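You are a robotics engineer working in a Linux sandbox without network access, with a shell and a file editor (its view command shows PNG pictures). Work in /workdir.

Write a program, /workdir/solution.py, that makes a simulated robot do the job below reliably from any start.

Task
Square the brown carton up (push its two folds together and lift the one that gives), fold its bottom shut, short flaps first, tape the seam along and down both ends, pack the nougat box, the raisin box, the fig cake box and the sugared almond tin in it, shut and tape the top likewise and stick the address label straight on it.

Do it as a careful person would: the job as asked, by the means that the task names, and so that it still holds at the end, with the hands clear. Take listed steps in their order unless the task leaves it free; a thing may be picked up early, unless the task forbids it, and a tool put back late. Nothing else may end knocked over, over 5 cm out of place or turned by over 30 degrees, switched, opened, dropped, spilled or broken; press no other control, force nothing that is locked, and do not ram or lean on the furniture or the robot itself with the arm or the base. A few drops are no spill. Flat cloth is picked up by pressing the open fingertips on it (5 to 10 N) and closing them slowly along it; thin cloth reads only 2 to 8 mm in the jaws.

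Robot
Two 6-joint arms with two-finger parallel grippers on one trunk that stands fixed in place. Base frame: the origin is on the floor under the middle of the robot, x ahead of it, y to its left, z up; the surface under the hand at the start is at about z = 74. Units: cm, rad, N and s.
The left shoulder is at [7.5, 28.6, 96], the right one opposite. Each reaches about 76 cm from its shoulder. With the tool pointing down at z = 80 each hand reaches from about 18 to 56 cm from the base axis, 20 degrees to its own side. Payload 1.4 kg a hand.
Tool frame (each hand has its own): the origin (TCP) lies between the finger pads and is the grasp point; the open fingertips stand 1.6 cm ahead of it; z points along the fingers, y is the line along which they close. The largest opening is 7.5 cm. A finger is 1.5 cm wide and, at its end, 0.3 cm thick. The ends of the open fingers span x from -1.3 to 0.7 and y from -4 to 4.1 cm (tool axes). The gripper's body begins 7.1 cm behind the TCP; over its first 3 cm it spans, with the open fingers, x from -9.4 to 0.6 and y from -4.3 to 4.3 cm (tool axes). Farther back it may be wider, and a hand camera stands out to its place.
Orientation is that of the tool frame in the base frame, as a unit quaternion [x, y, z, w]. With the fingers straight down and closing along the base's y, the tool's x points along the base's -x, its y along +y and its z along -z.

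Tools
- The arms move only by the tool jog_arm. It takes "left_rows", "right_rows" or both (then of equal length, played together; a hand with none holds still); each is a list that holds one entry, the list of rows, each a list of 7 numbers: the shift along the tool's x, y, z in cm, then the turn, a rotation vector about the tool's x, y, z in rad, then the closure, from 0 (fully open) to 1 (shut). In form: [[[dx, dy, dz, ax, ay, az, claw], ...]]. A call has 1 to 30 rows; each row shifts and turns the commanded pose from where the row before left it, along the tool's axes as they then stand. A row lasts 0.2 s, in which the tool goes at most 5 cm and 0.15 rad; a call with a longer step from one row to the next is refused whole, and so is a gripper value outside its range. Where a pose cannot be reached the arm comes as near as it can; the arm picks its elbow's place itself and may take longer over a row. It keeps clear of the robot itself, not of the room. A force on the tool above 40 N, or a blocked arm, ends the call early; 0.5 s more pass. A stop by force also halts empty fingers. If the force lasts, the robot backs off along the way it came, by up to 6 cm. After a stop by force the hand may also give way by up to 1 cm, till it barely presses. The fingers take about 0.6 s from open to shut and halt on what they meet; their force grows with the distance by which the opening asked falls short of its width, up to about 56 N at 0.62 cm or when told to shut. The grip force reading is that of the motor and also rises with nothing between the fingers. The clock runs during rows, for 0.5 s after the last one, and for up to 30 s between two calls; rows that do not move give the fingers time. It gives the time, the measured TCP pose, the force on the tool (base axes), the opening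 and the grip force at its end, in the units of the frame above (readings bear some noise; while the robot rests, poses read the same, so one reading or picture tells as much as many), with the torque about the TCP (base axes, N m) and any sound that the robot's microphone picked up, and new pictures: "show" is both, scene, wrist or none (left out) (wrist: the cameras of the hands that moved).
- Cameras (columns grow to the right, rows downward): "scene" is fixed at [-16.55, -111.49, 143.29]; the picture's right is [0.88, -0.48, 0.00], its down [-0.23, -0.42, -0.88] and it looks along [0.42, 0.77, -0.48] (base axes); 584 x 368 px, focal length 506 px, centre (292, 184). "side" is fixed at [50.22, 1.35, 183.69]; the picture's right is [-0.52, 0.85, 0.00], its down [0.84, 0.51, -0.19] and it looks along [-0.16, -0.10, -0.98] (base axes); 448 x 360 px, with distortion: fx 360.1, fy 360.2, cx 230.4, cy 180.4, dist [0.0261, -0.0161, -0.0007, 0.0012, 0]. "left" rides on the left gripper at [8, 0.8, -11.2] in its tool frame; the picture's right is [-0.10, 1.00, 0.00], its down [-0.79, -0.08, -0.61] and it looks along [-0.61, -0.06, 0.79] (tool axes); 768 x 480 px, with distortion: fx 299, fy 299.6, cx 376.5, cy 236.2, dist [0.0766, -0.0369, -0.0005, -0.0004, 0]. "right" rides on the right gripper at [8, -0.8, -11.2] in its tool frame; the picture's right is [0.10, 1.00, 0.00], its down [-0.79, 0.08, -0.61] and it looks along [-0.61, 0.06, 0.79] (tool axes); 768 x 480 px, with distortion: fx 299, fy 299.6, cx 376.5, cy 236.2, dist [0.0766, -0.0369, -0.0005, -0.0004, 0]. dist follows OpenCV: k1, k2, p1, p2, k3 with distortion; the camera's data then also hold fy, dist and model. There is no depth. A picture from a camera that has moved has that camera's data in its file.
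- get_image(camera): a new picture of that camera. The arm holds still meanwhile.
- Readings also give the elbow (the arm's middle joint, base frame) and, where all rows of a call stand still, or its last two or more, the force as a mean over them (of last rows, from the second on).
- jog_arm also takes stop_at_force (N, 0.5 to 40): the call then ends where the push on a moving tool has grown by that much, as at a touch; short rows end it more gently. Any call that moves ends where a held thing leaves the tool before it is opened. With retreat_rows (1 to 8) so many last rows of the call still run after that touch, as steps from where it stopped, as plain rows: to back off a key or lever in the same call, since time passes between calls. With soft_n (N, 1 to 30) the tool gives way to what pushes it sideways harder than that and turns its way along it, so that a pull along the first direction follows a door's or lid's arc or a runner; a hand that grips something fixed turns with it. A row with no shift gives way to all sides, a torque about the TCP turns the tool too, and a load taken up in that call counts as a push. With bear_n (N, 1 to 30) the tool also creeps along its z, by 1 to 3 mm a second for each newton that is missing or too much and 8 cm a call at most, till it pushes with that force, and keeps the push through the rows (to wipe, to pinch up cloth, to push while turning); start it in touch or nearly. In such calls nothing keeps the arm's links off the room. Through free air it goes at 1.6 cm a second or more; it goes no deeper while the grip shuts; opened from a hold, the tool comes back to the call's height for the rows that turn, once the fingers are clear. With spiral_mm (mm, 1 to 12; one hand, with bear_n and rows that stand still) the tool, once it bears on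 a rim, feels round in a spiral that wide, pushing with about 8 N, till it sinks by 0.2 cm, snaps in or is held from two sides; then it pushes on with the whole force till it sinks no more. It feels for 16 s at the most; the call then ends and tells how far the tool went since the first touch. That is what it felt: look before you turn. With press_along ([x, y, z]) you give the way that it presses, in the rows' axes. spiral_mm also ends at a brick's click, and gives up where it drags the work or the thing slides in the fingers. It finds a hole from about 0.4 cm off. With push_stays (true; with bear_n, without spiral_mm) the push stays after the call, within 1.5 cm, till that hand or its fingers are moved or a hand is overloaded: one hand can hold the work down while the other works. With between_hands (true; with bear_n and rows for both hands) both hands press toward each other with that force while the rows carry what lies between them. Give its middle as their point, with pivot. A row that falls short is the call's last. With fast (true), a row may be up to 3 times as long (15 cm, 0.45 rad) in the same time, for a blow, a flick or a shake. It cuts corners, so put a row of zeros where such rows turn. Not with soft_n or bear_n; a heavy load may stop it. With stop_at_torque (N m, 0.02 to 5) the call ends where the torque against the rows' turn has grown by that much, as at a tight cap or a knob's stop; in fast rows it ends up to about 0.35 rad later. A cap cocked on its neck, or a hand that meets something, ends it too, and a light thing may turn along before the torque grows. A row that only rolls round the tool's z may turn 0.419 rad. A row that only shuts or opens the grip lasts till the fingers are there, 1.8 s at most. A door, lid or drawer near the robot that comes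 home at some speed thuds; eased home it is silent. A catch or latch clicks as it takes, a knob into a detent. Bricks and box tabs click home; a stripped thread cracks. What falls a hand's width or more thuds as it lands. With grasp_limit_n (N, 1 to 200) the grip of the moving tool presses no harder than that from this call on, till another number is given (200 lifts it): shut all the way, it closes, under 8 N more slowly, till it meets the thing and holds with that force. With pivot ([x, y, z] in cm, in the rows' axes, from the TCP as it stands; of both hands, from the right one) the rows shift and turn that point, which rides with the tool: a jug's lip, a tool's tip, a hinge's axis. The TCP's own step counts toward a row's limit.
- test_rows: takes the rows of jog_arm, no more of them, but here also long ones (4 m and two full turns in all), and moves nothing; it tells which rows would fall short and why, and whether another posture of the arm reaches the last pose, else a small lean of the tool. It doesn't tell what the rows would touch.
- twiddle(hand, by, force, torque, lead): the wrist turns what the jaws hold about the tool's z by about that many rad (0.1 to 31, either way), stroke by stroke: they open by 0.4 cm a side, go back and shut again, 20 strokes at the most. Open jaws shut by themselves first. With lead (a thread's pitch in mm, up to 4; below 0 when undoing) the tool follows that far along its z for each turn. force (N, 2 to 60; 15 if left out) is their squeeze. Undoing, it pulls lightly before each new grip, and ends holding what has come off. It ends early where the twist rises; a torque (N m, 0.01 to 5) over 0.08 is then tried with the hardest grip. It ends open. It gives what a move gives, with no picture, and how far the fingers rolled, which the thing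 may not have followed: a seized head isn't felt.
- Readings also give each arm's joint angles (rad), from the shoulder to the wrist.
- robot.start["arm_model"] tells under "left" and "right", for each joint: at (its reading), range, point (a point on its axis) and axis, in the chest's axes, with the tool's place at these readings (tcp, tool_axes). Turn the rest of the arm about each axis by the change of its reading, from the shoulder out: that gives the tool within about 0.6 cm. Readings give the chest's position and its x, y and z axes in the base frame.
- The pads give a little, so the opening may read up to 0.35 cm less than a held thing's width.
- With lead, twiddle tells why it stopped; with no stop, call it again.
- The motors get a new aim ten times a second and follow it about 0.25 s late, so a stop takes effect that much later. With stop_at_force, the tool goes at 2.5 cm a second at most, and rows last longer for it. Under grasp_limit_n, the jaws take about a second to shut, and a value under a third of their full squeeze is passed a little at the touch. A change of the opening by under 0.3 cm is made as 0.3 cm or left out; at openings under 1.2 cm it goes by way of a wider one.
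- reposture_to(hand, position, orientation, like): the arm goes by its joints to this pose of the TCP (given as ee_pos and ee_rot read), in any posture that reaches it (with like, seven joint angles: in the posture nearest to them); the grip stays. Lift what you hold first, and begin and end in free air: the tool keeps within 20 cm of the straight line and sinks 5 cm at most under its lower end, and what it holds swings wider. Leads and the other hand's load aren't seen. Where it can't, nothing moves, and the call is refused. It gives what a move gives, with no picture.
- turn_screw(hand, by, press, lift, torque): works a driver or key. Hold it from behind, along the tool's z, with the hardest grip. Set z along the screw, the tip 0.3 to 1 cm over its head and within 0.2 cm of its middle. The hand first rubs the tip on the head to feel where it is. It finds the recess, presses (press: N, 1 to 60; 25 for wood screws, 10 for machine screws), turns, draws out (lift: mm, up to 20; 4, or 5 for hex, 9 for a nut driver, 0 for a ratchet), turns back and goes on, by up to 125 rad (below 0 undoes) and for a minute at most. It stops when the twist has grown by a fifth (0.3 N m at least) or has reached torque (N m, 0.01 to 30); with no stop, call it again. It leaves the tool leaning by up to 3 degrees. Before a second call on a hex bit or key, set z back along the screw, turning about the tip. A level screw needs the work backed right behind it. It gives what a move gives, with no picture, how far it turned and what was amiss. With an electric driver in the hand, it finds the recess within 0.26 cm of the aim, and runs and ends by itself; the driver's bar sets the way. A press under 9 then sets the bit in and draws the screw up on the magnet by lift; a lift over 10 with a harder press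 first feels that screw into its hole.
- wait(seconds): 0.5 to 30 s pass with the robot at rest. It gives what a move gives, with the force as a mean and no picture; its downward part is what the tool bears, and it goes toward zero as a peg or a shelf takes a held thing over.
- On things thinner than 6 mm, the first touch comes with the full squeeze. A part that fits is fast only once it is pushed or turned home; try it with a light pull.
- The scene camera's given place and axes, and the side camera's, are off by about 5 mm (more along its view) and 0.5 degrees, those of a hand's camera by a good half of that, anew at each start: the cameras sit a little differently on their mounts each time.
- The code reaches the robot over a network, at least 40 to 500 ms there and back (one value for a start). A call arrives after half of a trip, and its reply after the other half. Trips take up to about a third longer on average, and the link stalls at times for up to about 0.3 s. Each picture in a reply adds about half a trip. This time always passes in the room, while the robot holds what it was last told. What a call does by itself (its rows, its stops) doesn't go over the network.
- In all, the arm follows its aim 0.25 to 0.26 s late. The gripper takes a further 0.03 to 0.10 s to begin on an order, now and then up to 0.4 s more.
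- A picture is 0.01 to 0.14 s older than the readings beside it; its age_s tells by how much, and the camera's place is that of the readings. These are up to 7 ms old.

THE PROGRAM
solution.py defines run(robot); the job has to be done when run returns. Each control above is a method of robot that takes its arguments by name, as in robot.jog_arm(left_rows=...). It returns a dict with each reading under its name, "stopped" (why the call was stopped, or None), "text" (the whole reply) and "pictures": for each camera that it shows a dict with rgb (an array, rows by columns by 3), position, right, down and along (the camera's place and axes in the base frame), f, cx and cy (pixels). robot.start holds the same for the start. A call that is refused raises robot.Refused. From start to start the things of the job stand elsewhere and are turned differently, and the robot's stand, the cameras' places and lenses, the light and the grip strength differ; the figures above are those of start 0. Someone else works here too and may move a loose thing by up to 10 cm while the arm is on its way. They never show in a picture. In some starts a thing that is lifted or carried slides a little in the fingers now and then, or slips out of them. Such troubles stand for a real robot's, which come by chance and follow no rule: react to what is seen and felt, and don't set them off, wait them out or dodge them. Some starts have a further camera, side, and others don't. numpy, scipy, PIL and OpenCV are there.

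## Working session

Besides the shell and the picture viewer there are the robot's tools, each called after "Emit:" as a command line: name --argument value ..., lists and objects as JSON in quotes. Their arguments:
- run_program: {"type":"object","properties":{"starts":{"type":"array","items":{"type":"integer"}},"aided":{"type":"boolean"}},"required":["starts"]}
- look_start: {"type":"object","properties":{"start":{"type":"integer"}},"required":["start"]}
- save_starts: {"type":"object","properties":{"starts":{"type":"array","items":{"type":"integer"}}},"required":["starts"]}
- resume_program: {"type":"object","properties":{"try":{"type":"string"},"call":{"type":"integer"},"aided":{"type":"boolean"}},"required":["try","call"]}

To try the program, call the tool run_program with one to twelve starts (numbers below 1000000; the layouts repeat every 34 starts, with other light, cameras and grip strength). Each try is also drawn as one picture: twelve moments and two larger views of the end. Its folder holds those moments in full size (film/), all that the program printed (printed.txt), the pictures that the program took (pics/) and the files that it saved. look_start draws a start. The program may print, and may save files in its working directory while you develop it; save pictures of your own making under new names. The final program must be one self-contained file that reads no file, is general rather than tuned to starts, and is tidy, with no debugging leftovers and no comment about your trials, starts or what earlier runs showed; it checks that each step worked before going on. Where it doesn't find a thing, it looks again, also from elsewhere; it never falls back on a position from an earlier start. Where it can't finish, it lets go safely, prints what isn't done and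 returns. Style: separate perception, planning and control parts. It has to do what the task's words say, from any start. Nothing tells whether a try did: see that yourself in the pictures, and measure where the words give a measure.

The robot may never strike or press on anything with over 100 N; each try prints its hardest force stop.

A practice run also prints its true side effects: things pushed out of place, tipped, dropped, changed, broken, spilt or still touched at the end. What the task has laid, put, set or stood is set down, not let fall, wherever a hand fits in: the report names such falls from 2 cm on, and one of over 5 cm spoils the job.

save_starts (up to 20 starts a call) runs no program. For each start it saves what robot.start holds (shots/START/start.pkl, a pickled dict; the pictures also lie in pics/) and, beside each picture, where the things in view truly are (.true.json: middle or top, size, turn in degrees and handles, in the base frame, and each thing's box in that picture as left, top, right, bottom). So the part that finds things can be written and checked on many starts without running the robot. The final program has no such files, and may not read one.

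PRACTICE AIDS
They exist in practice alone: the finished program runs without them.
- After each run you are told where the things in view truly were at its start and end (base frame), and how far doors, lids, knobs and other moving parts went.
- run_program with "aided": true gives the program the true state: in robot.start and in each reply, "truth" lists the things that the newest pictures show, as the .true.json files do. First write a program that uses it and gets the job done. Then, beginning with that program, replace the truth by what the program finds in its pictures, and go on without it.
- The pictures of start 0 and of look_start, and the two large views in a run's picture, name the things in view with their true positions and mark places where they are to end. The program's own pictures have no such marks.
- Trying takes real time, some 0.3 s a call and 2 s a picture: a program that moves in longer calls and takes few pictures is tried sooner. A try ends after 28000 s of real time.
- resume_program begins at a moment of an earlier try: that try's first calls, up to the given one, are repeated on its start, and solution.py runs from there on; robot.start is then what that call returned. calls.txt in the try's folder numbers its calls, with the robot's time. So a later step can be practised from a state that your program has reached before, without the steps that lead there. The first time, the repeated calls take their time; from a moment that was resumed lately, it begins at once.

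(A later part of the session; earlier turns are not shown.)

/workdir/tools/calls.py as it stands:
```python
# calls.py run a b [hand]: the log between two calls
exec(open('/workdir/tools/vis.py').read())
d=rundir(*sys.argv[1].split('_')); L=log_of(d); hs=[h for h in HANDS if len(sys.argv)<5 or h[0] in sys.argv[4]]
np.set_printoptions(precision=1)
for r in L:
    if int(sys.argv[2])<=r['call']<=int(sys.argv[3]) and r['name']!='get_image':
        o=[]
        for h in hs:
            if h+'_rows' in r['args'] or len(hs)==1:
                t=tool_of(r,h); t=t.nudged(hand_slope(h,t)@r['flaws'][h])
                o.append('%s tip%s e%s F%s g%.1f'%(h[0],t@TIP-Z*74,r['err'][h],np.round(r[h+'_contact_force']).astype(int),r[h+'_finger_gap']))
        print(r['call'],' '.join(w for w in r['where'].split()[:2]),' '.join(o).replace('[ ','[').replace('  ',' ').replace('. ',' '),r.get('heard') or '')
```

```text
truly, parts that move: brown carton left wall turns from 90 (shut) to 0 (open) degrees: 2 at the start, 2 to 135 on the way, 89.5 at the end; brown carton left bottom flap turns from 90 (shut) to 0 (open) degrees: 0 at the start, -0.2 to 138 on the way, 89.7 at the end; brown carton front bottom flap turns from 90 (shut) to 0 (open) degrees: 0 at the start, -6.4 to 90.3 on the way, 90 at the end; brown carton left top flap turns from 90 (shut) to 0 (open) degrees: 0 at the start, -0.8 to 107.5 on the way, 89.7 at the end; brown carton front top flap turns from 90 (shut) to 0 (open) degrees: 0 at the start, -15.8 to 89.9 on the way, 89.9 at the end; brown carton back wall turns from 90 (shut) to 0 (open) degrees: 178 at the start, 45 to 178 on the way, 90.5 at the end; brown carton back bottom flap turns from 90 (shut) to 0 (open) degrees: 0 at the start, -1.4 to 90.3 on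 the way, 90 at the end; brown carton back top flap turns from 90 (shut) to 0 (open) degrees: 0 at the start, -9 to 90.3 on the way, 90.1 at the end
#111 TROUBLE the finger has missed the rim pin_rim:2354 crack:2362 square:2334 
#629 TROUBLE the sugared almond tin has been moved approach:2277 take:2574 take_goods:2612 
Done.

start 206: the program ran to its end; ended at 1658 s after 1010 calls; force stops 0; side effects: none; picture: runs/124_start206/film.png
truly, at the start (base frame, cm): brown carton middle [45.4, -28.5, 74.2], turned -93.0 degrees; nougat box middle [44.6, 16.3, 75.2], turned -64.0 degrees; brown carton inside top [41.2, -28.3, 81.8], turned -93.0 degrees; raisin box middle [29.7, 12.6, 75.8], turned 155.0 degrees; fig cake box middle [33.1, -8.1, 75.5], turned -161.0 degrees; sugared almond tin middle [42.8, 3.8, 76.9], turned -144.0 degrees; address label middle [55.2, 3.0, 81.5], turned -90.0 degrees; brown carton left bottom flap middle [37.3, -24.6, 74.8], turned to 0.0 degrees (shut 90.0, open 0.0); brown carton front bottom flap middle [36.8, -28.1, 74.2], turned to 0.0 degrees (shut 90.0, open 0.0); brown carton back bottom flap middle [36.1, -43.0, 75.1], turned to 0.0 degrees (shut 90.0, open 0.0); brown carton left wall middle [45.6, -25.0, 74.8], turned to 2.0 degrees (shut 90.0, open 0.0); brown carton right bottom flap middle [36.3, -46.6, 74.4], turned to -0.0 degrees (shut 90.0, open 0.0); brown carton back wall middle [44.7, -43.5, 75.1], turned to 178.0 degrees (shut 90.0, open 0.0); brown carton right wall middle [44.5, -47.0, 74.4], turned to 2.0 degrees (shut 90.0, open 0.0); brown carton left top flap middle [53.8, -25.4, 74.8], turned to 0.0 degrees (shut 90.0, open 0.0); brown carton front top flap middle [54.0,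 -28.9, 74.2], turned to 0.0 degrees (shut 90.0, open 0.0)
truly, at the end (base frame, cm): brown carton middle [55.6, -4.7, 79.0], turned -1.0 degrees; address label middle [55.3, -9.4, 84.1], turned -92.0 degrees; brown carton left top flap middle [48.1, -12.3, 83.4], turned to 89.8 degrees (shut 90.0, open 0.0); brown carton left wall middle [44.3, -12.2, 79.0], turned to 89.8 degrees (shut 90.0, open 0.0); brown carton back top flap middle [55.4, -16.2, 83.8], turned to 90.1 degrees (shut 90.0, open 0.0); brown carton back wall middle [55.4, -20.1, 79.0], turned to 90.2 degrees (shut 90.0, open 0.0); red tape gun middle [46.4, -63.7, 76.9], turned 10.0 degrees; brown carton front top flap middle [55.5, -8.5, 83.8], turned to 90.1 degrees (shut 90.0, open 0.0)
truly, parts that move: brown carton left bottom flap turns from 90 (shut) to 0 (open) degrees: 0 at the start, -0.5 to 135.5 on the way, 89.7 at the end; brown carton front bottom flap turns from 90 (shut) to 0 (open) degrees: 0 at the start, -4.7 to 90.1 on the way, 90 at the end; brown carton back bottom flap turns from 90 (shut) to 0 (open) degrees: 0 at the start, -1.2 to 90.3 on the way, 90 at the end; brown carton left wall turns from 90 (shut) to 0 (open) degrees: 2 at the start, 2 to 90.6 on the way, 89.8 at the end; brown carton right bottom flap turns from 90 (shut) to 0 (open) degrees: -0 at the start, -0.8 to 119.6 on the way, 89.7 at the end; brown carton back wall turns from 90 (shut) to 0 (open) degrees: 178 at the start, 45 to 178 on the way, 90.2 at the end; brown carton right wall turns from 90 (shut) to 0 (open) degrees: 2 at the start, 2 to 135 on the way, 89.9 at the end; brown carton left top flap turns from 90 (shut) to 0 (open) degrees: 0 at the start, -1.7 to 110.7 on the way, 89.8 at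 the end
Done.

start 207: the program ran to its end; ended at 1651 s after 968 calls; force stops 0; side effects: none; picture: runs/124_start207/film.png
truly, at the start (base frame, cm): brown carton middle [32.0, -7.2, 74.2], turned -68.0 degrees; nougat box middle [43.6, 16.1, 75.2], turned -94.0 degrees; brown carton inside top [28.1, -8.8, 81.8], turned -68.0 degrees; raisin box middle [33.8, 37.9, 75.8], turned -119.0 degrees; fig cake box middle [28.2, 11.3, 75.5], turned -172.0 degrees; sugared almond tin middle [49.4, -2.5, 76.9], turned 165.0 degrees; address label middle [54.0, 13.4, 81.5], turned -96.0 degrees; brown carton left wall middle [30.7, -4.0, 74.8], turned to 2.0 degrees (shut 90.0, open 0.0); brown carton front bottom flap middle [24.0, -10.5, 74.2], turned to 0.0 degrees (shut 90.0, open 0.0); brown carton left bottom flap middle [23.1, -7.0, 74.8], turned to 0.0 degrees (shut 90.0, open 0.0); brown carton back wall middle [37.6, -21.1, 75.1], turned to 178.0 degrees (shut 90.0, open 0.0); brown carton back bottom flap middle [29.6, -24.4, 75.1], turned to 0.0 degrees (shut 90.0, open 0.0); brown carton front top flap middle [40.1, -4.0, 74.2], turned to 0.0 degrees (shut 90.0, open 0.0); brown carton left top flap middle [38.4, -0.9, 74.8], turned to 0.0 degrees (shut 90.0, open 0.0); brown carton right wall middle [38.9, -24.4, 74.4], turned to 2.0 degrees (shut 90.0, open 0.0); brown carton back top flap middle [45.6, -17.9, 75.1], turned to 0.0 degrees (shut 90.0, open 0.0)
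truly, at the end (base frame, cm): brown carton middle [49.8, 0.7, 79.0], turned 4.0 degrees; address label middle [49.9, -4.0, 84.1], turned -88.0 degrees; red tape gun middle [44.5, -52.3, 76.9], turned 11.0 degrees; brown carton left top flap middle [42.9, -7.4, 83.4], turned to 89.8 degrees (shut 90.0, open 0.0); brown carton left wall middle [39.1, -7.7, 79.0], turned to 89.5 degrees (shut 90.0, open 0.0); brown carton back top flap middle [50.6, -10.8, 83.8], turned to 90.1 degrees (shut 90.0, open 0.0); brown carton back wall middle [50.8, -14.7, 79.0], turned to 90.5 degrees (shut 90.0, open 0.0); label feeder middle [56.6, 13.1, 77.7], turned -96.0 degrees; brown carton front top flap middle [50.0, -3.1, 83.8], turned to 90.1 degrees (shut 90.0, open 0.0)
truly, parts that move: brown carton left wall turns from 90 (shut) to 0 (open) degrees: 2 at the start, 2 to 92.3 on the way, 89.5 at the end; brown carton front bottom flap turns from 90 (shut) to 0 (open) degrees: 0 at the start, -5.1 to 90.3 on the way, 90 at the end; brown carton left bottom flap turns from 90 (shut) to 0 (open) degrees: 0 at the start, 0 to 138.1 on the way, 89.7 at the end; brown carton back wall turns from 90 (shut) to 0 (open) degrees: 178 at the start, 45 to 178 on the way, 90.5 at the end; brown carton back bottom flap turns from 90 (shut) to 0 (open) degrees: 0 at the start, -4.2 to 90.3 on the way, 90 at the end; brown carton front top flap turns from 90 (shut) to 0 (open) degrees: 0 at the start, -13.2 to 90.2 on the way, 90.1 at the end; brown carton left top flap turns from 90 (shut) to 0 (open) degrees: 0 at the start, -0.8 to 111.7 on the way, 89.8 at the end; brown carton right wall turns from 90 (shut) to 0 (open) degrees: 2 at the start, 2 to 135 on the way, 89.6 at the end
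Done.

start 208: the program ran to its end; ended at 1450 s after 929 calls; force stops 0; side effects: none; picture: runs/124_start208/film.png
truly, at the start (base frame, cm): brown carton middle [43.4, -6.1, 74.2], turned -66.0 degrees; nougat box middle [40.1, 35.7, 75.2], turned -11.0 degrees; brown carton inside top [39.5, -7.8, 81.8], turned -66.0 degrees; raisin box middle [33.5, 25.7, 75.8], turned 76.0 degrees; fig cake box middle [38.0, 13.7, 75.5], turned -26.0 degrees; sugared almond tin middle [50.4, 13.6, 76.9], turned -109.0 degrees; address label middle [59.6, 22.3, 81.5], turned -100.0 degrees; brown carton left bottom flap middle [34.4, -6.2, 74.8], turned to 0.0 degrees (shut 90.0, open 0.0); brown carton front bottom flap middle [35.5, -9.6, 74.2], turned to 0.0 degrees (shut 90.0, open 0.0); brown carton left wall middle [42.0, -2.9, 74.8], turned to 2.0 degrees (shut 90.0, open 0.0); brown carton back bottom flap middle [41.5, -23.3, 75.1], turned to 0.0 degrees (shut 90.0, open 0.0); brown carton left top flap middle [49.5, 0.4, 74.8], turned to 0.0 degrees (shut 90.0, open 0.0); label feeder middle [62.2, 21.8, 77.7], turned -100.0 degrees; brown carton right bottom flap middle [43.2, -26.4, 74.4], turned to -0.0 degrees (shut 90.0, open 0.0); brown carton back wall middle [49.4, -19.9, 75.1], turned to 178.0 degrees (shut 90.0, open 0.0); brown carton front top flap middle [51.3, -2.7, 74.2], turned to 0.0 degrees (shut 90.0, open 0.0)
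truly, at the end (base frame, cm): brown carton middle [56.2, -4.7, 79.0], turned -3.0 degrees; address label middle [55.9, -9.4, 84.0], turned -93.0 degrees; brown carton left top flap middle [48.5, -12.0, 83.4], turned to 89.8 degrees (shut 90.0, open 0.0); brown carton left wall middle [44.6, -11.8, 79.0], turned to 89.8 degrees (shut 90.0, open 0.0); red tape gun middle [53.1, -52.2, 76.9], turned 23.0 degrees; brown carton back top flap middle [55.6, -16.2, 83.8], turned to 90.1 degrees (shut 90.0, open 0.0); brown carton back wall middle [55.4, -20.0, 79.0], turned to 90.2 degrees (shut 90.0, open 0.0); label feeder middle [62.2, 21.8, 77.7], turned -100.0 degrees
truly, parts that move: brown carton left bottom flap turns from 90 (shut) to 0 (open) degrees: 0 at the start, -0.2 to 129.4 on the way, 89.7 at the end; brown carton front bottom flap turns from 90 (shut) to 0 (open) degrees: 0 at the start, -5.2 to 90.3 on the way, 90 at the end; brown carton left wall turns from 90 (shut) to 0 (open) degrees: 2 at the start, 2 to 92.5 on the way, 89.8 at the end; brown carton back bottom flap turns from 90 (shut) to 0 (open) degrees: 0 at the start, -0.6 to 90.3 on the way, 90 at the end; brown carton left top flap turns from 90 (shut) to 0 (open) degrees: 0 at the start, -0.8 to 112.4 on the way, 89.8 at the end; brown carton right bottom flap turns from 90 (shut) to 0 (open) degrees: -0 at the start, -1.7 to 120.4 on the way, 89.7 at the end; brown carton back wall turns from 90 (shut) to 0 (open) degrees: 178 at the start, 45 to 178 on the way, 90.2 at the end; brown carton front top flap turns from 90 (shut) to 0 (open) degrees: 0 at the start, -10.3 to 90.2 on the way, 90.1 at the end
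Done.

start 209: the program ran to its end; ended at 1547 s after 932 calls; force stops 0; side effects: none; picture: runs/124_start209/film.png
truly, at the start (base frame, cm): brown carton middle [48.8, -9.7, 74.2], turned -90.0 degrees; nougat box middle [41.8, 35.7, 75.2], turned -58.0 degrees; brown carton inside top [44.6, -9.7, 81.8], turned -90.0 degrees; raisin box middle [30.8, 22.4, 75.8], turned -41.0 degrees; fig cake box middle [29.8, 9.6, 75.5], turned 7.0 degrees; sugared almond tin middle [39.2, 10.1, 76.9], turned -3.0 degrees; address label middle [50.0, 14.5, 81.5], turned -67.0 degrees; brown carton left bottom flap middle [40.5, -6.2, 74.8], turned to 0.0 degrees (shut 90.0, open 0.0); brown carton front bottom flap middle [40.2, -9.8, 74.2], turned to 0.0 degrees (shut 90.0, open 0.0); brown carton back bottom flap middle [40.3, -24.7, 75.1], turned to 0.0 degrees (shut 90.0, open 0.0); brown carton left wall middle [48.8, -6.2, 74.8], turned to 2.0 degrees (shut 90.0, open 0.0); brown carton right bottom flap middle [40.7, -28.3, 74.4], turned to -0.0 degrees (shut 90.0, open 0.0); brown carton back wall middle [48.9, -24.7, 75.1], turned to 178.0 degrees (shut 90.0, open 0.0); brown carton right wall middle [48.9, -28.2, 74.4], turned to 2.0 degrees (shut 90.0, open 0.0); brown carton left top flap middle [57.0, -6.1, 74.8], turned to 0.0 degrees (shut 90.0, open 0.0); brown carton front top flap middle [57.4, -9.7, 74.2], turned to 0.0 degrees (shut 90.0, open 0.0)
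truly, at the end (base frame, cm): brown carton middle [55.0, -3.6, 79.0], turned 0.0 degrees; address label middle [55.0, -8.0, 84.0], turned -91.0 degrees; label feeder middle [52.4, 15.5, 77.7], turned -67.0 degrees; brown carton left top flap middle [47.7, -11.3, 83.4], turned to 89.8 degrees (shut 90.0, open 0.0); brown carton left wall middle [43.9, -11.3, 79.0], turned to 89.5 degrees (shut 90.0, open 0.0); red tape gun middle [52.9, -51.4, 76.9], turned -3.0 degrees; brown carton back top flap middle [55.2, -15.2, 83.8], turned to 90.1 degrees (shut 90.0, open 0.0); brown carton back wall middle [55.2, -19.0, 79.0], turned to 90.5 degrees (shut 90.0, open 0.0)
truly, parts that move: brown carton left bottom flap turns from 90 (shut) to 0 (open) degrees: 0 at the start, -0.4 to 136.7 on the way, 89.7 at the end; brown carton front bottom flap turns from 90 (shut) to 0 (open) degrees: 0 at the start, -4.8 to 90.3 on the way, 90 at the end; brown carton back bottom flap turns from 90 (shut) to 0 (open) degrees: 0 at the start, -8.2 to 90.3 on the way, 90 at the end; brown carton left wall turns from 90 (shut) to 0 (open) degrees: 2 at the start, 2 to 135 on the way, 89.5 at the end; brown carton right bottom flap turns from 90 (shut) to 0 (open) degrees: -0 at the start, -0.9 to 123.9 on the way, 89.7 at the end; brown carton back wall turns from 90 (shut) to 0 (open) degrees: 178 at the start, 45 to 178 on the way, 90.5 at the end; brown carton right wall turns from 90 (shut) to 0 (open) degrees: 2 at the start, 2 to 91.4 on the way, 89.5 at the end; brown carton left top flap turns from 90 (shut) to 0 (open) degrees: 0 at the start, -0.3 to 108.9 on the way, 89.8 at the end
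Done.

start 210: the program ran to its end; ended at 1609 s after 1089 calls; force stops 0; side effects: none; picture: runs/124_start210/film.png
truly, at the start (base frame, cm): brown carton middle [46.1, -13.7, 74.2], turned -73.0 degrees; nougat box middle [40.2, 24.3, 75.2], turned -82.0 degrees; brown carton inside top [42.1, -14.9, 81.8], turned -73.0 degrees; raisin box middle [30.8, 20.8, 75.8], turned -107.0 degrees; fig cake box middle [35.3, 9.8, 75.5], turned 35.0 degrees; sugared almond tin middle [51.9, 8.8, 76.9], turned -49.0 degrees; address label middle [61.1, 10.9, 81.5], turned -91.0 degrees; brown carton left bottom flap middle [37.2, -12.8, 74.8], turned to 0.0 degrees (shut 90.0, open 0.0); brown carton front bottom flap middle [37.9, -16.2, 74.2], turned to 0.0 degrees (shut 90.0, open 0.0); brown carton left wall middle [45.1, -10.3, 74.8], turned to 2.0 degrees (shut 90.0, open 0.0); brown carton back bottom flap middle [42.4, -30.5, 75.1], turned to 0.0 degrees (shut 90.0, open 0.0); brown carton left top flap middle [52.9, -7.8, 74.8], turned to 0.0 degrees (shut 90.0, open 0.0); brown carton right bottom flap middle [43.8, -33.8, 74.4], turned to -0.0 degrees (shut 90.0, open 0.0); brown carton back wall middle [50.6, -28.0, 75.1], turned to 178.0 degrees (shut 90.0, open 0.0); brown carton front top flap middle [54.4, -11.1, 74.2], turned to 0.0 degrees (shut 90.0, open 0.0); brown carton back top flap middle [58.9, -25.4, 75.1], turned to 0.0 degrees (shut 90.0, open 0.0)
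truly, at the end (base frame, cm): brown carton middle [55.2, -10.3, 79.0], turned -5.0 degrees; address label middle [54.8, -14.6, 84.0], turned -96.0 degrees; red tape gun middle [45.1, -49.1, 76.9], turned 14.0 degrees; brown carton left top flap middle [47.2, -17.2, 83.4], turned to 89.8 degrees (shut 90.0, open 0.0); brown carton left wall middle [43.4, -16.9, 79.0], turned to 89.4 degrees (shut 90.0, open 0.0); brown carton back top flap middle [54.2, -21.8, 83.8], turned to 90.1 degrees (shut 90.0, open 0.0); brown carton back wall middle [53.9, -25.6, 79.0], turned to 90.6 degrees (shut 90.0, open 0.0); brown carton front top flap middle [54.8, -14.1, 83.8], turned to 90.1 degrees (shut 90.0, open 0.0); brown carton right top flap middle [61.9, -18.7, 83.4], turned to 89.8 degrees (shut 90.0, open 0.0)
truly, parts that move: brown carton left bottom flap turns from 90 (shut) to 0 (open) degrees: 0 at the start, -0.4 to 137.1 on the way, 89.7 at the end; brown carton front bottom flap turns from 90 (shut) to 0 (open) degrees: 0 at the start, -5.2 to 90.3 on the way, 90 at the end; brown carton left wall turns from 90 (shut) to 0 (open) degrees: 2 at the start, 2 to 135 on the way, 89.4 at the end; brown carton back bottom flap turns from 90 (shut) to 0 (open) degrees: 0 at the start, -3.2 to 90.3 on the way, 90 at the end; brown carton left top flap turns from 90 (shut) to 0 (open) degrees: 0 at the start, -0.2 to 111 on the way, 89.8 at the end; brown carton right bottom flap turns from 90 (shut) to 0 (open) degrees: -0 at the start, -1.4 to 122.1 on the way, 89.7 at the end; brown carton back wall turns from 90 (shut) to 0 (open) degrees: 178 at the start, 45 to 178 on the way, 90.6 at the end; brown carton front top flap turns from 90 (shut) to 0 (open) degrees: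 0 at the start, -11.6 to 90.3 on the way, 90.1 at the end
#35 !! stopped in row 6 (left hand): the held thing left the tool; the commanded pose is now the measured one take:2583 take_goods:2612 park:2642
#35 TROUBLE stopped in row 6 (left hand): the held thing left the tool; the commanded pose is now the measured one take:2583 take_goods:2612 park:2642 
#689 !! right row 1 (row 1: the arm can't take that pose from this posture; short by 0.0 cm and 0.052 rad) draw:2297 bring:2303 crease:2445
#896 TROUBLE the tape does not run lay_seam:2767 lay_far_half:2774 tape:2728 
#949 TROUBLE the tape does not run lay_seam:2767 lay_far_half:2774 tape:2728 
Done.

start 211: the program ran to its end; ended at 1249 s after 707 calls; force stops 0; side effects: none; picture: runs/124_start211/film.png
truly, at the start (base frame, cm): nougat box middle [52.7, 25.5, 75.2], turned -70.0 degrees; brown carton inside top [50.5, -18.0, 81.8], turned -107.0 degrees; raisin box middle [40.3, 20.7, 75.8], turned -137.0 degrees; fig cake box middle [39.9, 8.9, 75.5], turned 104.0 degrees; sugared almond tin middle [77.9, 5.6, 76.9], turned -7.0 degrees; address label middle [52.6, 4.8, 81.5], turned -122.0 degrees; label feeder middle [54.8, 3.4, 77.7], turned -122.0 degrees; brown carton front bottom flap middle [46.2, -16.8, 74.2], turned to 0.0 degrees (shut 90.0, open 0.0); brown carton left bottom flap middle [47.6, -13.5, 74.8], turned to 0.0 degrees (shut 90.0, open 0.0); brown carton back bottom flap middle [41.9, -31.1, 75.1], turned to 0.0 degrees (shut 90.0, open 0.0); brown carton right bottom flap middle [41.3, -34.6, 74.4], turned to -0.0 degrees (shut 90.0, open 0.0); brown carton left wall middle [55.5, -15.9, 74.8], turned to 2.0 degrees (shut 90.0, open 0.0); brown carton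 back wall middle [50.2, -33.6, 75.1], turned to 178.0 degrees (shut 90.0, open 0.0); brown carton left top flap middle [63.4, -18.3, 74.8], turned to 0.0 degrees (shut 90.0, open 0.0); brown carton front top flap middle [62.8, -21.7, 74.2], turned to 0.0 degrees (shut 90.0, open 0.0); brown carton back top flap middle [58.4, -36.1, 75.1], turned to 0.0 degrees (shut 90.0, open 0.0)
truly, at the end (base frame, cm): brown carton middle [36.7, -4.4, 79.0], turned 41.0 degrees; nougat box middle [42.1, -16.5, 75.9], turned -139.0 degrees; brown carton inside top [41.8, -10.2, 74.8], turned 41.0 degrees; raisin box middle [44.1, -5.9, 76.5], turned 40.0 degrees; fig cake box middle [37.3, -12.4, 76.2], turned -138.0 degrees; sugared almond tin middle [77.9, 5.6, 76.9], turned -7.0 degrees; address label middle [52.6, 4.8, 81.5], turned -122.0 degrees; brown carton left top flap middle [33.5, -17.6, 87.2], turned to 0.5 degrees (shut 90.0, open 0.0); brown carton left wall middle [33.4, -17.6, 79.0], turned to 89.8 degrees (shut 90.0, open 0.0); brown carton back top flap middle [47.0, -16.0, 87.6], turned to -1.3 degrees (shut 90.0, open 0.0); brown carton left bottom flap middle [36.3, -15.0, 74.5], turned to 89.7 degrees (shut 90.0, open 0.0); brown carton back wall middle [46.9, -15.9, 79.0], turned to 90.2 degrees (shut 90.0, open 0.0); brown carton front top flap middle [36.7, -4.3, 87.6], turned to -1.4 degrees (shut 90.0, open 0.0); brown carton back bottom flap middle [44.4, -13.1, 74.2], turned to 90.0 degrees (shut 90.0, open 0.0); brown carton right top flap middle [50.3, -2.7, 87.2], turned to -1.3 degrees (shut 90.0, open 0.0); brown carton front bottom flap middle [39.2, -7.3, 74.2], turned to 90.0 degrees (shut 90.0, open 0.0)
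truly, parts that move: brown carton front bottom flap turns from 90 (shut) to 0 (open) degrees: 0 at the start, -7.4 to 90.3 on the way, 90 at the end; brown carton left bottom flap turns from 90 (shut) to 0 (open) degrees: 0 at the start, -0.1 to 133.7 on the way, 89.7 at the end; brown carton back bottom flap turns from 90 (shut) to 0 (open) degrees: 0 at the start, -2.4 to 90.3 on the way, 90 at the end; brown carton right bottom flap turns from 90 (shut) to 0 (open) degrees: -0 at the start, -1.3 to 120.1 on the way, 89.7 at the end; brown carton left wall turns from 90 (shut) to 0 (open) degrees: 2 at the start, 2 to 91.8 on the way, 89.8 at the end; brown carton back wall turns from 90 (shut) to 0 (open) degrees: 178 at the start, 45 to 178 on the way, 90.2 at the end; brown carton left top flap turns from 90 (shut) to 0 (open) degrees: 0 at the start, 0 to 0.6 on the way, 0.5 at the end; brown carton front top flap turns from 90 (shut) to 0 (open) degrees: 0 at the start, -8.2 to 2.7 on the way, -1.4 at the end
#134 !! stopped in row 10 (left hand): the arm was blocked (hand on something outside); the commanded pose is now the raise_wall:2380 square:2336 insist:2215
#134 TROUBLE stopped in row 10 (left hand): the arm was blocked (hand on something outside); the commanded pose is now the measured one raise_wall:2380 square:2336 insist:2215 
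#677 TROUBLE the left hand cannot reach its place approach:2272 take:2574 take_goods:2612 
#683 TROUBLE the left hand cannot reach its place approach:2272 take:2574 take_goods:2612 
#689 TROUBLE the left hand cannot reach its place approach:2272 take:2574 take_goods:2612 
#695 TROUBLE the left hand cannot reach its place approach:2272 take:2574 take_goods:2612 
#701 TROUBLE the left hand cannot reach its place approach:2272 take:2574 take_goods:2612 
#707 TROUBLE the left hand cannot reach its place approach:2272 take:2574 take_goods:2612 
#707 END 17 pack the sugared almond tin Trouble('the left hand cannot reach its place') take:2574 approach:2272 travel:2084 check:3049 check:1856
```

```bash
cd /workdir; cat /tmp/dry_all.txt | cut -c1-260; echo; grep -n "" runs/124_start201/trace.txt | sed -n '/pack the sugared/,$p' | cut -c1-230 | head -30
```

```text
0 sim 1133 calls 461 pics 217 cpu 234 fig(28,41) sug(37,41) slidelr1.0 bring bring | take391 l thing:0.1
1 sim 1163 calls 475 pics 220 cpu 122 fig(31,45) nou(49,28) slidelr1.0 bring rai(32,45) bring | 
2 sim 1197 calls 487 pics 223 cpu 79 fig(30,31) nou(43,31) rai(48,20) sug(29,22) slidelr1.0 bring bring | 
3 sim 1185 calls 484 pics 228 cpu 72 fig(30,27) sug(42,45) nou(43,31) slidelr0.8 slidelr1.0 bring bring | take nou lack:3
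4 sim 1153 calls 464 pics 217 cpu 56 fig(35,46) sug(45,45) slidelr1.0 bring bring | take391 l thing:0.1
5 sim 1136 calls 461 pics 217 cpu 59 fig(31,44) sug(30,33) slidelr1.0 bring bring | 
6 sim 1163 calls 475 pics 220 cpu 72 fig(31,44) sug(41,45) slidelr1.0 bring fig(37,30) bring | take391 l thing:-0.7
7 sim 1165 calls 467 pics 220 cpu 66 fig(40,36) slidelr1.0 draw3/12!0 bring sug(43,27)!2 bring | carry draw:4; lower397 l thing:0.0; lower401 l thing:0.0; take sug lack:12
8 sim 1121 calls 452 pics 214 cpu 49 fig(31,49) slidelr1.0 bring bring | 
9 sim 1142 calls 462 pics 217 cpu 44 fig(36,44) sug(34,33) slidelr1.0 bring bring | press153 l thing:-0.0; crack177 l thing:-0.0
10 sim 1174 calls 477 pics 220 cpu 58 nou(33,41) sug(45,41) slidelr1.0 bring rai(36,30) bring | 
11 sim 1144 calls 461 pics 217 cpu 65 fig(40,44) slidelr1.0 bring sug(43,27)!2 bring | 
12 sim 1236 calls 510 pics 229 cpu 57 fig(35,41) nou(38,31) sug(46,41) rai(35,19) slidelr1.0 bring nou(46,29) rai(36,31) bring | take391 l thing:0.2
13 sim 1182 calls 478 pics 220 cpu 48 fig(36,41) sug(45,41) nou(49,28) slidelr1.0 bring bring | take391 l thing:-0.6
14 sim 64 calls 32 pics 9 cpu 35 fig(42,35) rai(42,23) nou(53,22)!6 | TROUBLE clear the work area: the left hand cannot reach its place (clear458 park451 set_down408)
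15 sim 1140 calls 461 pics 217 cpu 47 fig(36,41) sug(45,40) slidelr1.0 bring bring | take391 l thing:-0.1
16 sim 1226 calls 499 pics 226 cpu 69 fig(31,30) nou(44,27) rai(27,18) sug(48,16)!2 slidelr1.0 bring nou(45,27) bring | 
17 sim 1196 calls 487 pics 223 cpu 53 fig(36,36) rai(36,27) nou(49,26) slidelr1.0 bring nou(48,31) bring | take nou lack:3
18 sim 67 calls 32 pics 9 cpu 35 fig(42,34) rai(42,22) nou(53,21)!6 | TROUBLE clear the work area: the left hand cannot reach its place (clear458 park451 set_down408)
19 sim 1194 calls 486 pics 223 cpu 71 fig(31,32) nou(36,23) rai(47,30) sug(30,13) slidelr1.0 bring bring | 
20 sim 1231 calls 507 pics 229 cpu 77 fig(27,45) rai(31,37) sug(37,45) slidelr1.0 bring fig(32,26) rai(33,30) bring | press153 l thing:-0.1; pin_rim157 l thing:-0.1; crack177 l trunk:-1.1; crack177 l thing:-1.5; carry draw:4; approach88<roll_up r trunk:-0.7
21 sim 1186 calls 484 pics 223 cpu 46 fig(31,50) sug(41,50) nou(33,23) slidelr1.0 bring fig(33,23) bring | 
22 sim 1180 calls 485 pics 223 cpu 50 fig(31,49) sug(41,50) slidelr1.0 bring nou(39,35) fig(38,35) bring | take sug lack:3
23 sim 1222 calls 499 pics 229 cpu 63 fig(31,31) rai(31,22) sug(40,31) slidelr1.0 draw2/8!0 bring nou(45,23) bring draw2/8!0 | take391 l thing:0.1
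24 sim 1199 calls 492 pics 229 cpu 58 fig(41,34) sug(50,35) slidelr1.0 draw6/24!0 bring nou(54,22) fig(41,33) draw5/20!0 | take391 l thing:-0.6
25 sim 1183 calls 486 pics 221 cpu 50 fig(31,45) sug(41,46) slidel1.0 bring nou(35,23) fig(34,24) bring | 
26 sim 1108 calls 449 pics 214 cpu 46 sug(30,50) slidelr1.0 bring bring | 
27 sim 1224 calls 501 pics 229 cpu 67 fig(36,31) nou(38,22) rai(49,29) sug(58,31)!2 slidelr1.0 draw4/16!0 bring bring draw4/16!0 | 
28 sim 1222 calls 496 pics 226 cpu 70 fig(41,34) nou(51,31) rai(39,22) sug(49,19) slidelr1.0 draw4/16!0 bring bring | carry draw:2
29 sim 1110 calls 450 pics 214 cpu 57 fig(31,36) slidelr1.0 bring bring | 
30 sim 1198 calls 492 pics 226 cpu 94 fig(35,36) nou(38,27) rai(35,18) sug(44,36) slidelr1.0 draw2/8!0 bring bring | take391 l thing:0.1
31 sim 1161 calls 473 pics 220 cpu 52 fig(28,41) nou(41,40) sug(36,31) slidelr1.0 bring bring | 
32 sim 1178 calls 476 pics 220 cpu 72 fig(39,45) sug(48,43) nou(37,21)!3 slidelr1.0 bring bring | take nou lack:6; take391 l thing:-0.4; crack177 l trunk:-0.5
33 sim 590 calls 227 pics 115 cpu 34 sug(30,50) slidelr1.0 bring | take nou lack:7; TROUBLE pack the nougat box: the left hand cannot reach its place (pack471 park450 take_goods420 take382 approach80)

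113:#718 >> pack the sugared almond tin
114:#722 see sugared almond tin lss [37 31 0] -> [36 30.6 0.2] 19 0.79 0s
115:#733 see carton lss [40.1 -2.9 54.1 0.9 1.2 -0.9 -1 -0.3] -> [39.9 -2.6 54.8 0.7 1.6 -0.7 -0.6 0.3] 90 0.82 sugared almond tin [-0.2 -0 0.4 -0.1 -2.9 0.1] 20 0.80 0s
116:#738 TROUBLE something is in the way lower:2590 pack:2670 insist:2215 
117:#738 RETRY after None
118:#745 see carton rss [39.9 -2.6 54.8 0.7 1.6 -0.7 -0.6 0.3] -> [39.9 -2.7 54.8 0.4 1.3 -0.6 -0.1 0.7] 122 0.81 0s
119:#749 see carton lss [39.9 -2.7 54.8 0.4 1.3 -0.6 -0.1 0.7] -> [39.9 -2.8 55.2 0.7 -0.6 -0.6 -1.5 0.3] 92 0.85 sugared almond tin [-0.2 -0 0.4 -0.2 -5.3 0.2] 20 0.79 0s
120:#755 TROUBLE something is in the way lower:2590 pack:2670 insist:2215 
121:#755 RETRY after None
122:#762 see carton rss [39.9 -2.8 55.2 0.7 -0.6 -0.6 -1.5 0.3] -> [39.9 -2.7 54.9 0.4 1.3 -0.5 0.2 0.5] 123 0.81 0s
123:#766 see carton lss [39.9 -2.7 54.9 0.4 1.3 -0.5 0.2 0.5] -> [39.8 -2.8 55.2 0.4 -0.6 -0.6 -1.2 -0.1] 89 0.83 sugared almond tin [-0.3 -0 0.5 -0.2 -6 0.3] 20 0.77 0s
124:#771 TROUBLE something is in the way lower:2590 pack:2670 insist:2215 
125:#771 RETRY after None
126:#778 see carton rss [39.8 -2.8 55.2 0.4 -0.6 -0.6 -1.2 -0.1] -> [39.9 -2.7 54.9 0.5 1.1 -0.6 0.4 0.7] 123 0.81 0s
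127:#782 see carton lss [39.9 -2.7 54.9 0.5 1.1 -0.6 0.4 0.7] -> [39.9 -2.8 55.2 0.4 -0.6 -0.7 -1.3 -0 ] 88 0.85 sugared almond tin [-0.3 -0 0.5 -0.3 -6.4 0.4] 20 0.79 0s
128:#787 TROUBLE something is in the way lower:2590 pack:2670 insist:2215 
129:#787 RETRY after None
130:#794 see carton rss [39.9 -2.8 55.2 0.4 -0.6 -0.7 -1.3 -0 ] -> [39.9 -2.7 54.9 0.5 0.7 -0.6 0.3 0.6] 121 0.81 0s
131:#798 see carton lss [39.9 -2.7 54.9 0.5 0.7 -0.6 0.3 0.6] -> [39.9 -2.8 55.3 0.6 -0.7 -0.6 -1.3 -0.4] 88 0.84 sugared almond tin [-0.3 -0 0.5 -0.4 -6.4 0.4] 20 0.78 0s
132:#803 TROUBLE something is in the way lower:2590 pack:2670 insist:2215 
133:#803 RETRY after None
134:#810 see carton rss [39.9 -2.8 55.3 0.6 -0.7 -0.6 -1.3 -0.4] -> [39.9 -2.7 54.9 0.4 0.6 -0.6 0.2 0.8] 123 0.81 1s
135:#814 see carton lss [39.9 -2.7 54.9 0.4 0.6 -0.6 0.2 0.8] -> [39.9 -2.8 55.3 0.5 -0.7 -0.6 -1.3 -0.2] 88 0.85 sugared almond tin [-0.3 -0 0.5 -0.4 -6.6 0.4] 20 0.77 0s
136:#820 TROUBLE something is in the way lower:2590 pack:2670 insist:2215 
137:#820 END 17 pack the sugared almond tin Trouble('something is in the way') insist:2215 pack:2670 lower:2590 check:3049 check:1856
138:#820 == mark end sim 1332 real 2115
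```

```bash
cd /workdir && grep -n "" runs/124_start210/trace.txt | sed -n '/tape the top/,$p' | cut -c1-200 | head -70; sed -n '/clear the work/,$p' runs/124_start202/trace.txt | cut -c1-200 | head -20
```

```text
139:#847 >> tape the top
140:#852 see gun rss [47.3 -47.4 13.1] -> [47.7 -47.5 14.9] 92 0.78 0s
141:#868 see carton lrss [46.9 -17.4 -5.6 -0.3 84.3 50.3 75.5 50.1] -> [46.9 -17.5 -5.4 -0.2 85.4 51.1 74.6 50.5] 107 0.78 gun [0.1 -0 -0.1 0.3 -0.1 0.3] 34 0.53 0s
142:#881 heard rip
143:#890 see carton lrss [46.8 -17.5 -5.4 -0.2 90 88 90 88 ] -> [46.8 -17.5 -5.1 -0.7 89.9 89.5 90.1 87.1] 87 0.77 gun [0.1 -0 -0.1 0.5 -0.3 0.2] 34 0.53 0s
144:#894 heard snap, rip
145:#895 heard rip
146:#896 heard rip
147:#896 TROUBLE the tape does not run lay_seam:2767 lay_far_half:2774 tape:2728 
148:#896 RETRY after None
149:#906 see carton lss [46.8 -17.5 -5.1 -0.7 89.9 89.5 90.1 87.1] -> [46.8 -17.5 -5.3 0.2 90 89.3 89.9 88.3] 121 0.79 0s
150:#907 heard snap
151:#912 see carton lrss [46.8 -17.5 -5.3 0.2 90 89.3 89.9 88.3] -> [46.9 -17.5 -5.4 -0.8 90.1 88.8 89.9 88 ] 96 0.78 gun [0.2 -0 -0.2 0.5 -0.3 0.5] 34 0.54 0s
152:#927 heard rip, snap, rip
153:#929 heard snap, rip
154:#935 see carton lrss [46.4 -17.5 -5.4 -0.8 90 88 90 88 ] -> [46.9 -17.5 -5.4 -0.3 90 89.1 90.1 87.5] 92 0.78 gun [0.2 -0.1 -0.2 0.4 -0.1 0.4] 31 0.53 0s
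155:#939 heard snap, rip
156:#940 heard rip
157:#941 heard rip
158:#945 heard rip
159:#949 TROUBLE the tape does not run lay_seam:2767 lay_far_half:2774 tape:2728 
160:#949 RETRY after None
161:#959 see carton lss [46.9 -17.5 -5.4 -0.3 90 89.1 90.1 87.5] -> [46.8 -17.5 -5.4 0.3 90.1 90.4 89.9 89.3] 121 0.79 0s
162:#960 heard snap
163:#965 see carton lrss [46.8 -17.5 -5.4 0.3 90.1 90.4 89.9 89.3] -> [46.9 -17.5 -5.4 -0.6 90.1 89.3 89.3 88.3] 95 0.78 gun [0.2 -0.1 -0.2 0.5 -0.3 0.6] 34 0.54 0s
164:#978 heard rip
165:#980 heard snap, rip
166:#986 see carton lrss [46.4 -17.4 -5.4 -0.6 90 88 90 88 ] -> [46.8 -17.5 -5.4 -0.1 90 87.9 90 87.5] 93 0.79 gun [0.2 -0.1 -0.1 0.6 -0.4 0.2] 31 0.53 0s
167:#988 heard rip
168:#991 heard rip
169:#996 heard rip
170:#1001 see carton lrss [46.8 -17.5 -5.4 -0.1 90 88 90 88 ] -> [46.8 -17.5 -5.5 0.3 90 88.5 89.7 86.9] 124 0.85 gun [0.3 -0.1 -0.4 1.4 -2 -0.4] 34 0.56 0s
171:#1002 heard rip, rip
172:#1003 heard rip, rip
173:#1004 heard rip
174:#1024 see carton lss [54.3 -18.2 -5.5 0.3 90 88 90 88 ] -> [54.7 -18.2 -6.4 -0.3 89.7 85.6 89.9 82.8] 102 0.79 0s
175:#1026 heard rip
176:#1029 heard rip
177:#1031 heard snap
178:#1037 see carton lss [54.4 -18.2 -6.4 -0.3 89.7 85.6 89.9 82.8] -> [54.7 -18.2 -6.5 -1.1 89.6 84.3 89.8 82.8] 114 0.82 0s
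179:#1037 == mark 25 sim 1527 real 2580
180:#1037 >> put the tape gun back
181:#1044 == mark 26 sim 1541 real 2594
182:#1044 >> take the label
183:#1049 see feeder lss [61 10.6 -1.2] -> [61 10.5 -1.5] 79 0.74 0s
184:#1062 colour white 0.14
185:#1062 == mark 27 sim 1566 real 2611
186:#1062 >> stick the label on
187:#1068 see carton lrss [54.7 -18.2 -6.5 -1 89.6 84.3 89.8 82.8] -> [54.7 -18.2 -6.6 -0.3 89.5 86.3 89.8 86 ] 113 0.83 0s
188:#1088 see label lrss [55.1 -15.3 -6.6] -> [54.5 -14.8 -5.9] 39 0.96 0s
189:#1088 see carton lrss [54.7 -18.3 -6.6 -0.3 89.5 86.3 89.8 86 ] -> [54.6 -18.2 -6.1 -0.3 89.3 86 89.8 85.9] 137 0.81 0s
190:#1088 == mark 28 sim 1605 real 2664
191:#1088 >> clear the hands
192:#1089 == mark end sim 1609 real 2665
#22 >> clear the work area
#26 see fig cake box lss [42.2 11 -47.1] -> [42 11.2 -47.1] 23 0.93 0s
#44 see sugared almond tin lss [53.1 7.4 0 ] -> [52.7 7.8 -0 ] 21 0.74 0s
#64 see nougat box lss [55.3 22.3 -81.6] -> [54.8 22.5 -81.8] 33 0.88 0s
#69 TROUBLE the fingers do not get down beside the nougat box take:2577 take_goods:2612 park:2642 
#69 RETRY after None
#78 see carton lrss [48.8 -17.5 -1.1] -> [48.8 -17.6 -1.3] 184 0.81 0s
#78 TROUBLE the left hand cannot reach its place approach:2272 take:2574 take_goods:2612 
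#78 RETRY after None
#84 see carton lrss [48.8 -17.6 -1.3] -> [48.8 -17.5 -1.3] 183 0.81 0s
#84 TROUBLE the left hand cannot reach its place approach:2272 take:2574 take_goods:2612 
#84 RETRY after None
#90 see carton lrss [48.8 -17.5 -1.3] -> [48.7 -17.6 -1.3] 185 0.81 1s
#90 TROUBLE the left hand cannot reach its place approach:2272 take:2574 take_goods:2612 
#90 RETRY after None
#96 see carton lrss [48.7 -17.6 -1.3] -> [48.7 -17.5 -1.3] 184 0.81 0s
#96 TROUBLE the left hand cannot reach its place approach:2272 take:2574 take_goods:2612 
#96 RETRY after None
#102 see carton lrss [48.7 -17.5 -1.3] -> [48.7 -17.5 -1.3] 185 0.82 0s
#102 TROUBLE the left hand cannot reach its place approach:2272 take:2574 take_goods:2612 
```

```bash
cd /workdir && python3 tools/calls.py 124_201 730 745 l | cut -c1-220; python3 - <<'EOF'
import cv2,numpy as np,glob
d='/workdir/runs/124_start201/'
ims=[cv2.imread(f) for f in [d+'c731_left.png']+sorted(glob.glob(d+'film/*'))[-2:]]
print([i.shape for i in ims], sorted(glob.glob(d+'film/*')))
EOF
```

```text
730 approach:2272 pack:2667 l tip[45.3 1.3 24.7] e[0 -0.3 0.1] F[2 -2 0] g5.0 
734 approach:2280 pack:2667 l tip[44.9 1.7 25.2] e[0 -0.2 0 ] F[-1 2 -2] g5.0 
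735 approach:2280 pack:2667 l tip[45  1.5 25.1] e[-0 -0.1 0.1] F[-1 2 -2] g5.0 
736 lower:2589 pack:2670 l tip[44.9 1.5 22.2] e[0 -0 -0.1] F[1 -2 -1] g5.0 
737 lower:2589 pack:2670 l tip[46.3 0.7 14.5] e[-0.1 -0.1 0.1] F[-1 1 -1] g5.0 
738 lower:2589 pack:2670 l tip[46.9 -0.4 13.4] e[-1.2 1.3 -2.3] F[0 -2 6] g5.0 
739 back_off:2240 insist:2219 l tip[47 -0.3 14.2] e[-0.1 -0 -0.3] F[0 1 -2] g5.0 
740 back_off:2241 insist:2219 l tip[47 -0.3 14.2] e[-0.1 -0 -0.4] F[0 -1 -1] g5.0 
741 back_off:2248 insist:2219 l tip[47.1 -0.1 21 ] e[-0.1 -0.2 0.2] F[0 1 -2] g5.0 
742 seek:2167 insist:2220 l tip[47.1 -0.1 21 ] e[-0.1 -0.2 0.2] F[0 1 -2] g5.0 
[(480, 768, 3), (400, 640, 3), (400, 640, 3)] ['/workdir/runs/124_start201/film/00_0s.png', '/workdir/runs/124_start201/film/01_112s.png', '/workdir/runs/124_start201/film/02_351s.png', '/workdir/runs/124_start201/film/03_543s.png', '/workdir/runs/124_start201/film/04_674s.png', '/workdir/runs/124_start201/film/05_793s.png', '/workdir/runs/124_start201/film/06_991s.png', '/workdir/runs/124_start201/film/07_1086s.png', '/workdir/runs/124_start201/film/08_1187s.png', '/workdir/runs/124_start201/film/09_1250s.png', '/workdir/runs/124_start201/film/10_1304s.png', '/workdir/runs/124_start201/film/11_1332s.png']
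```

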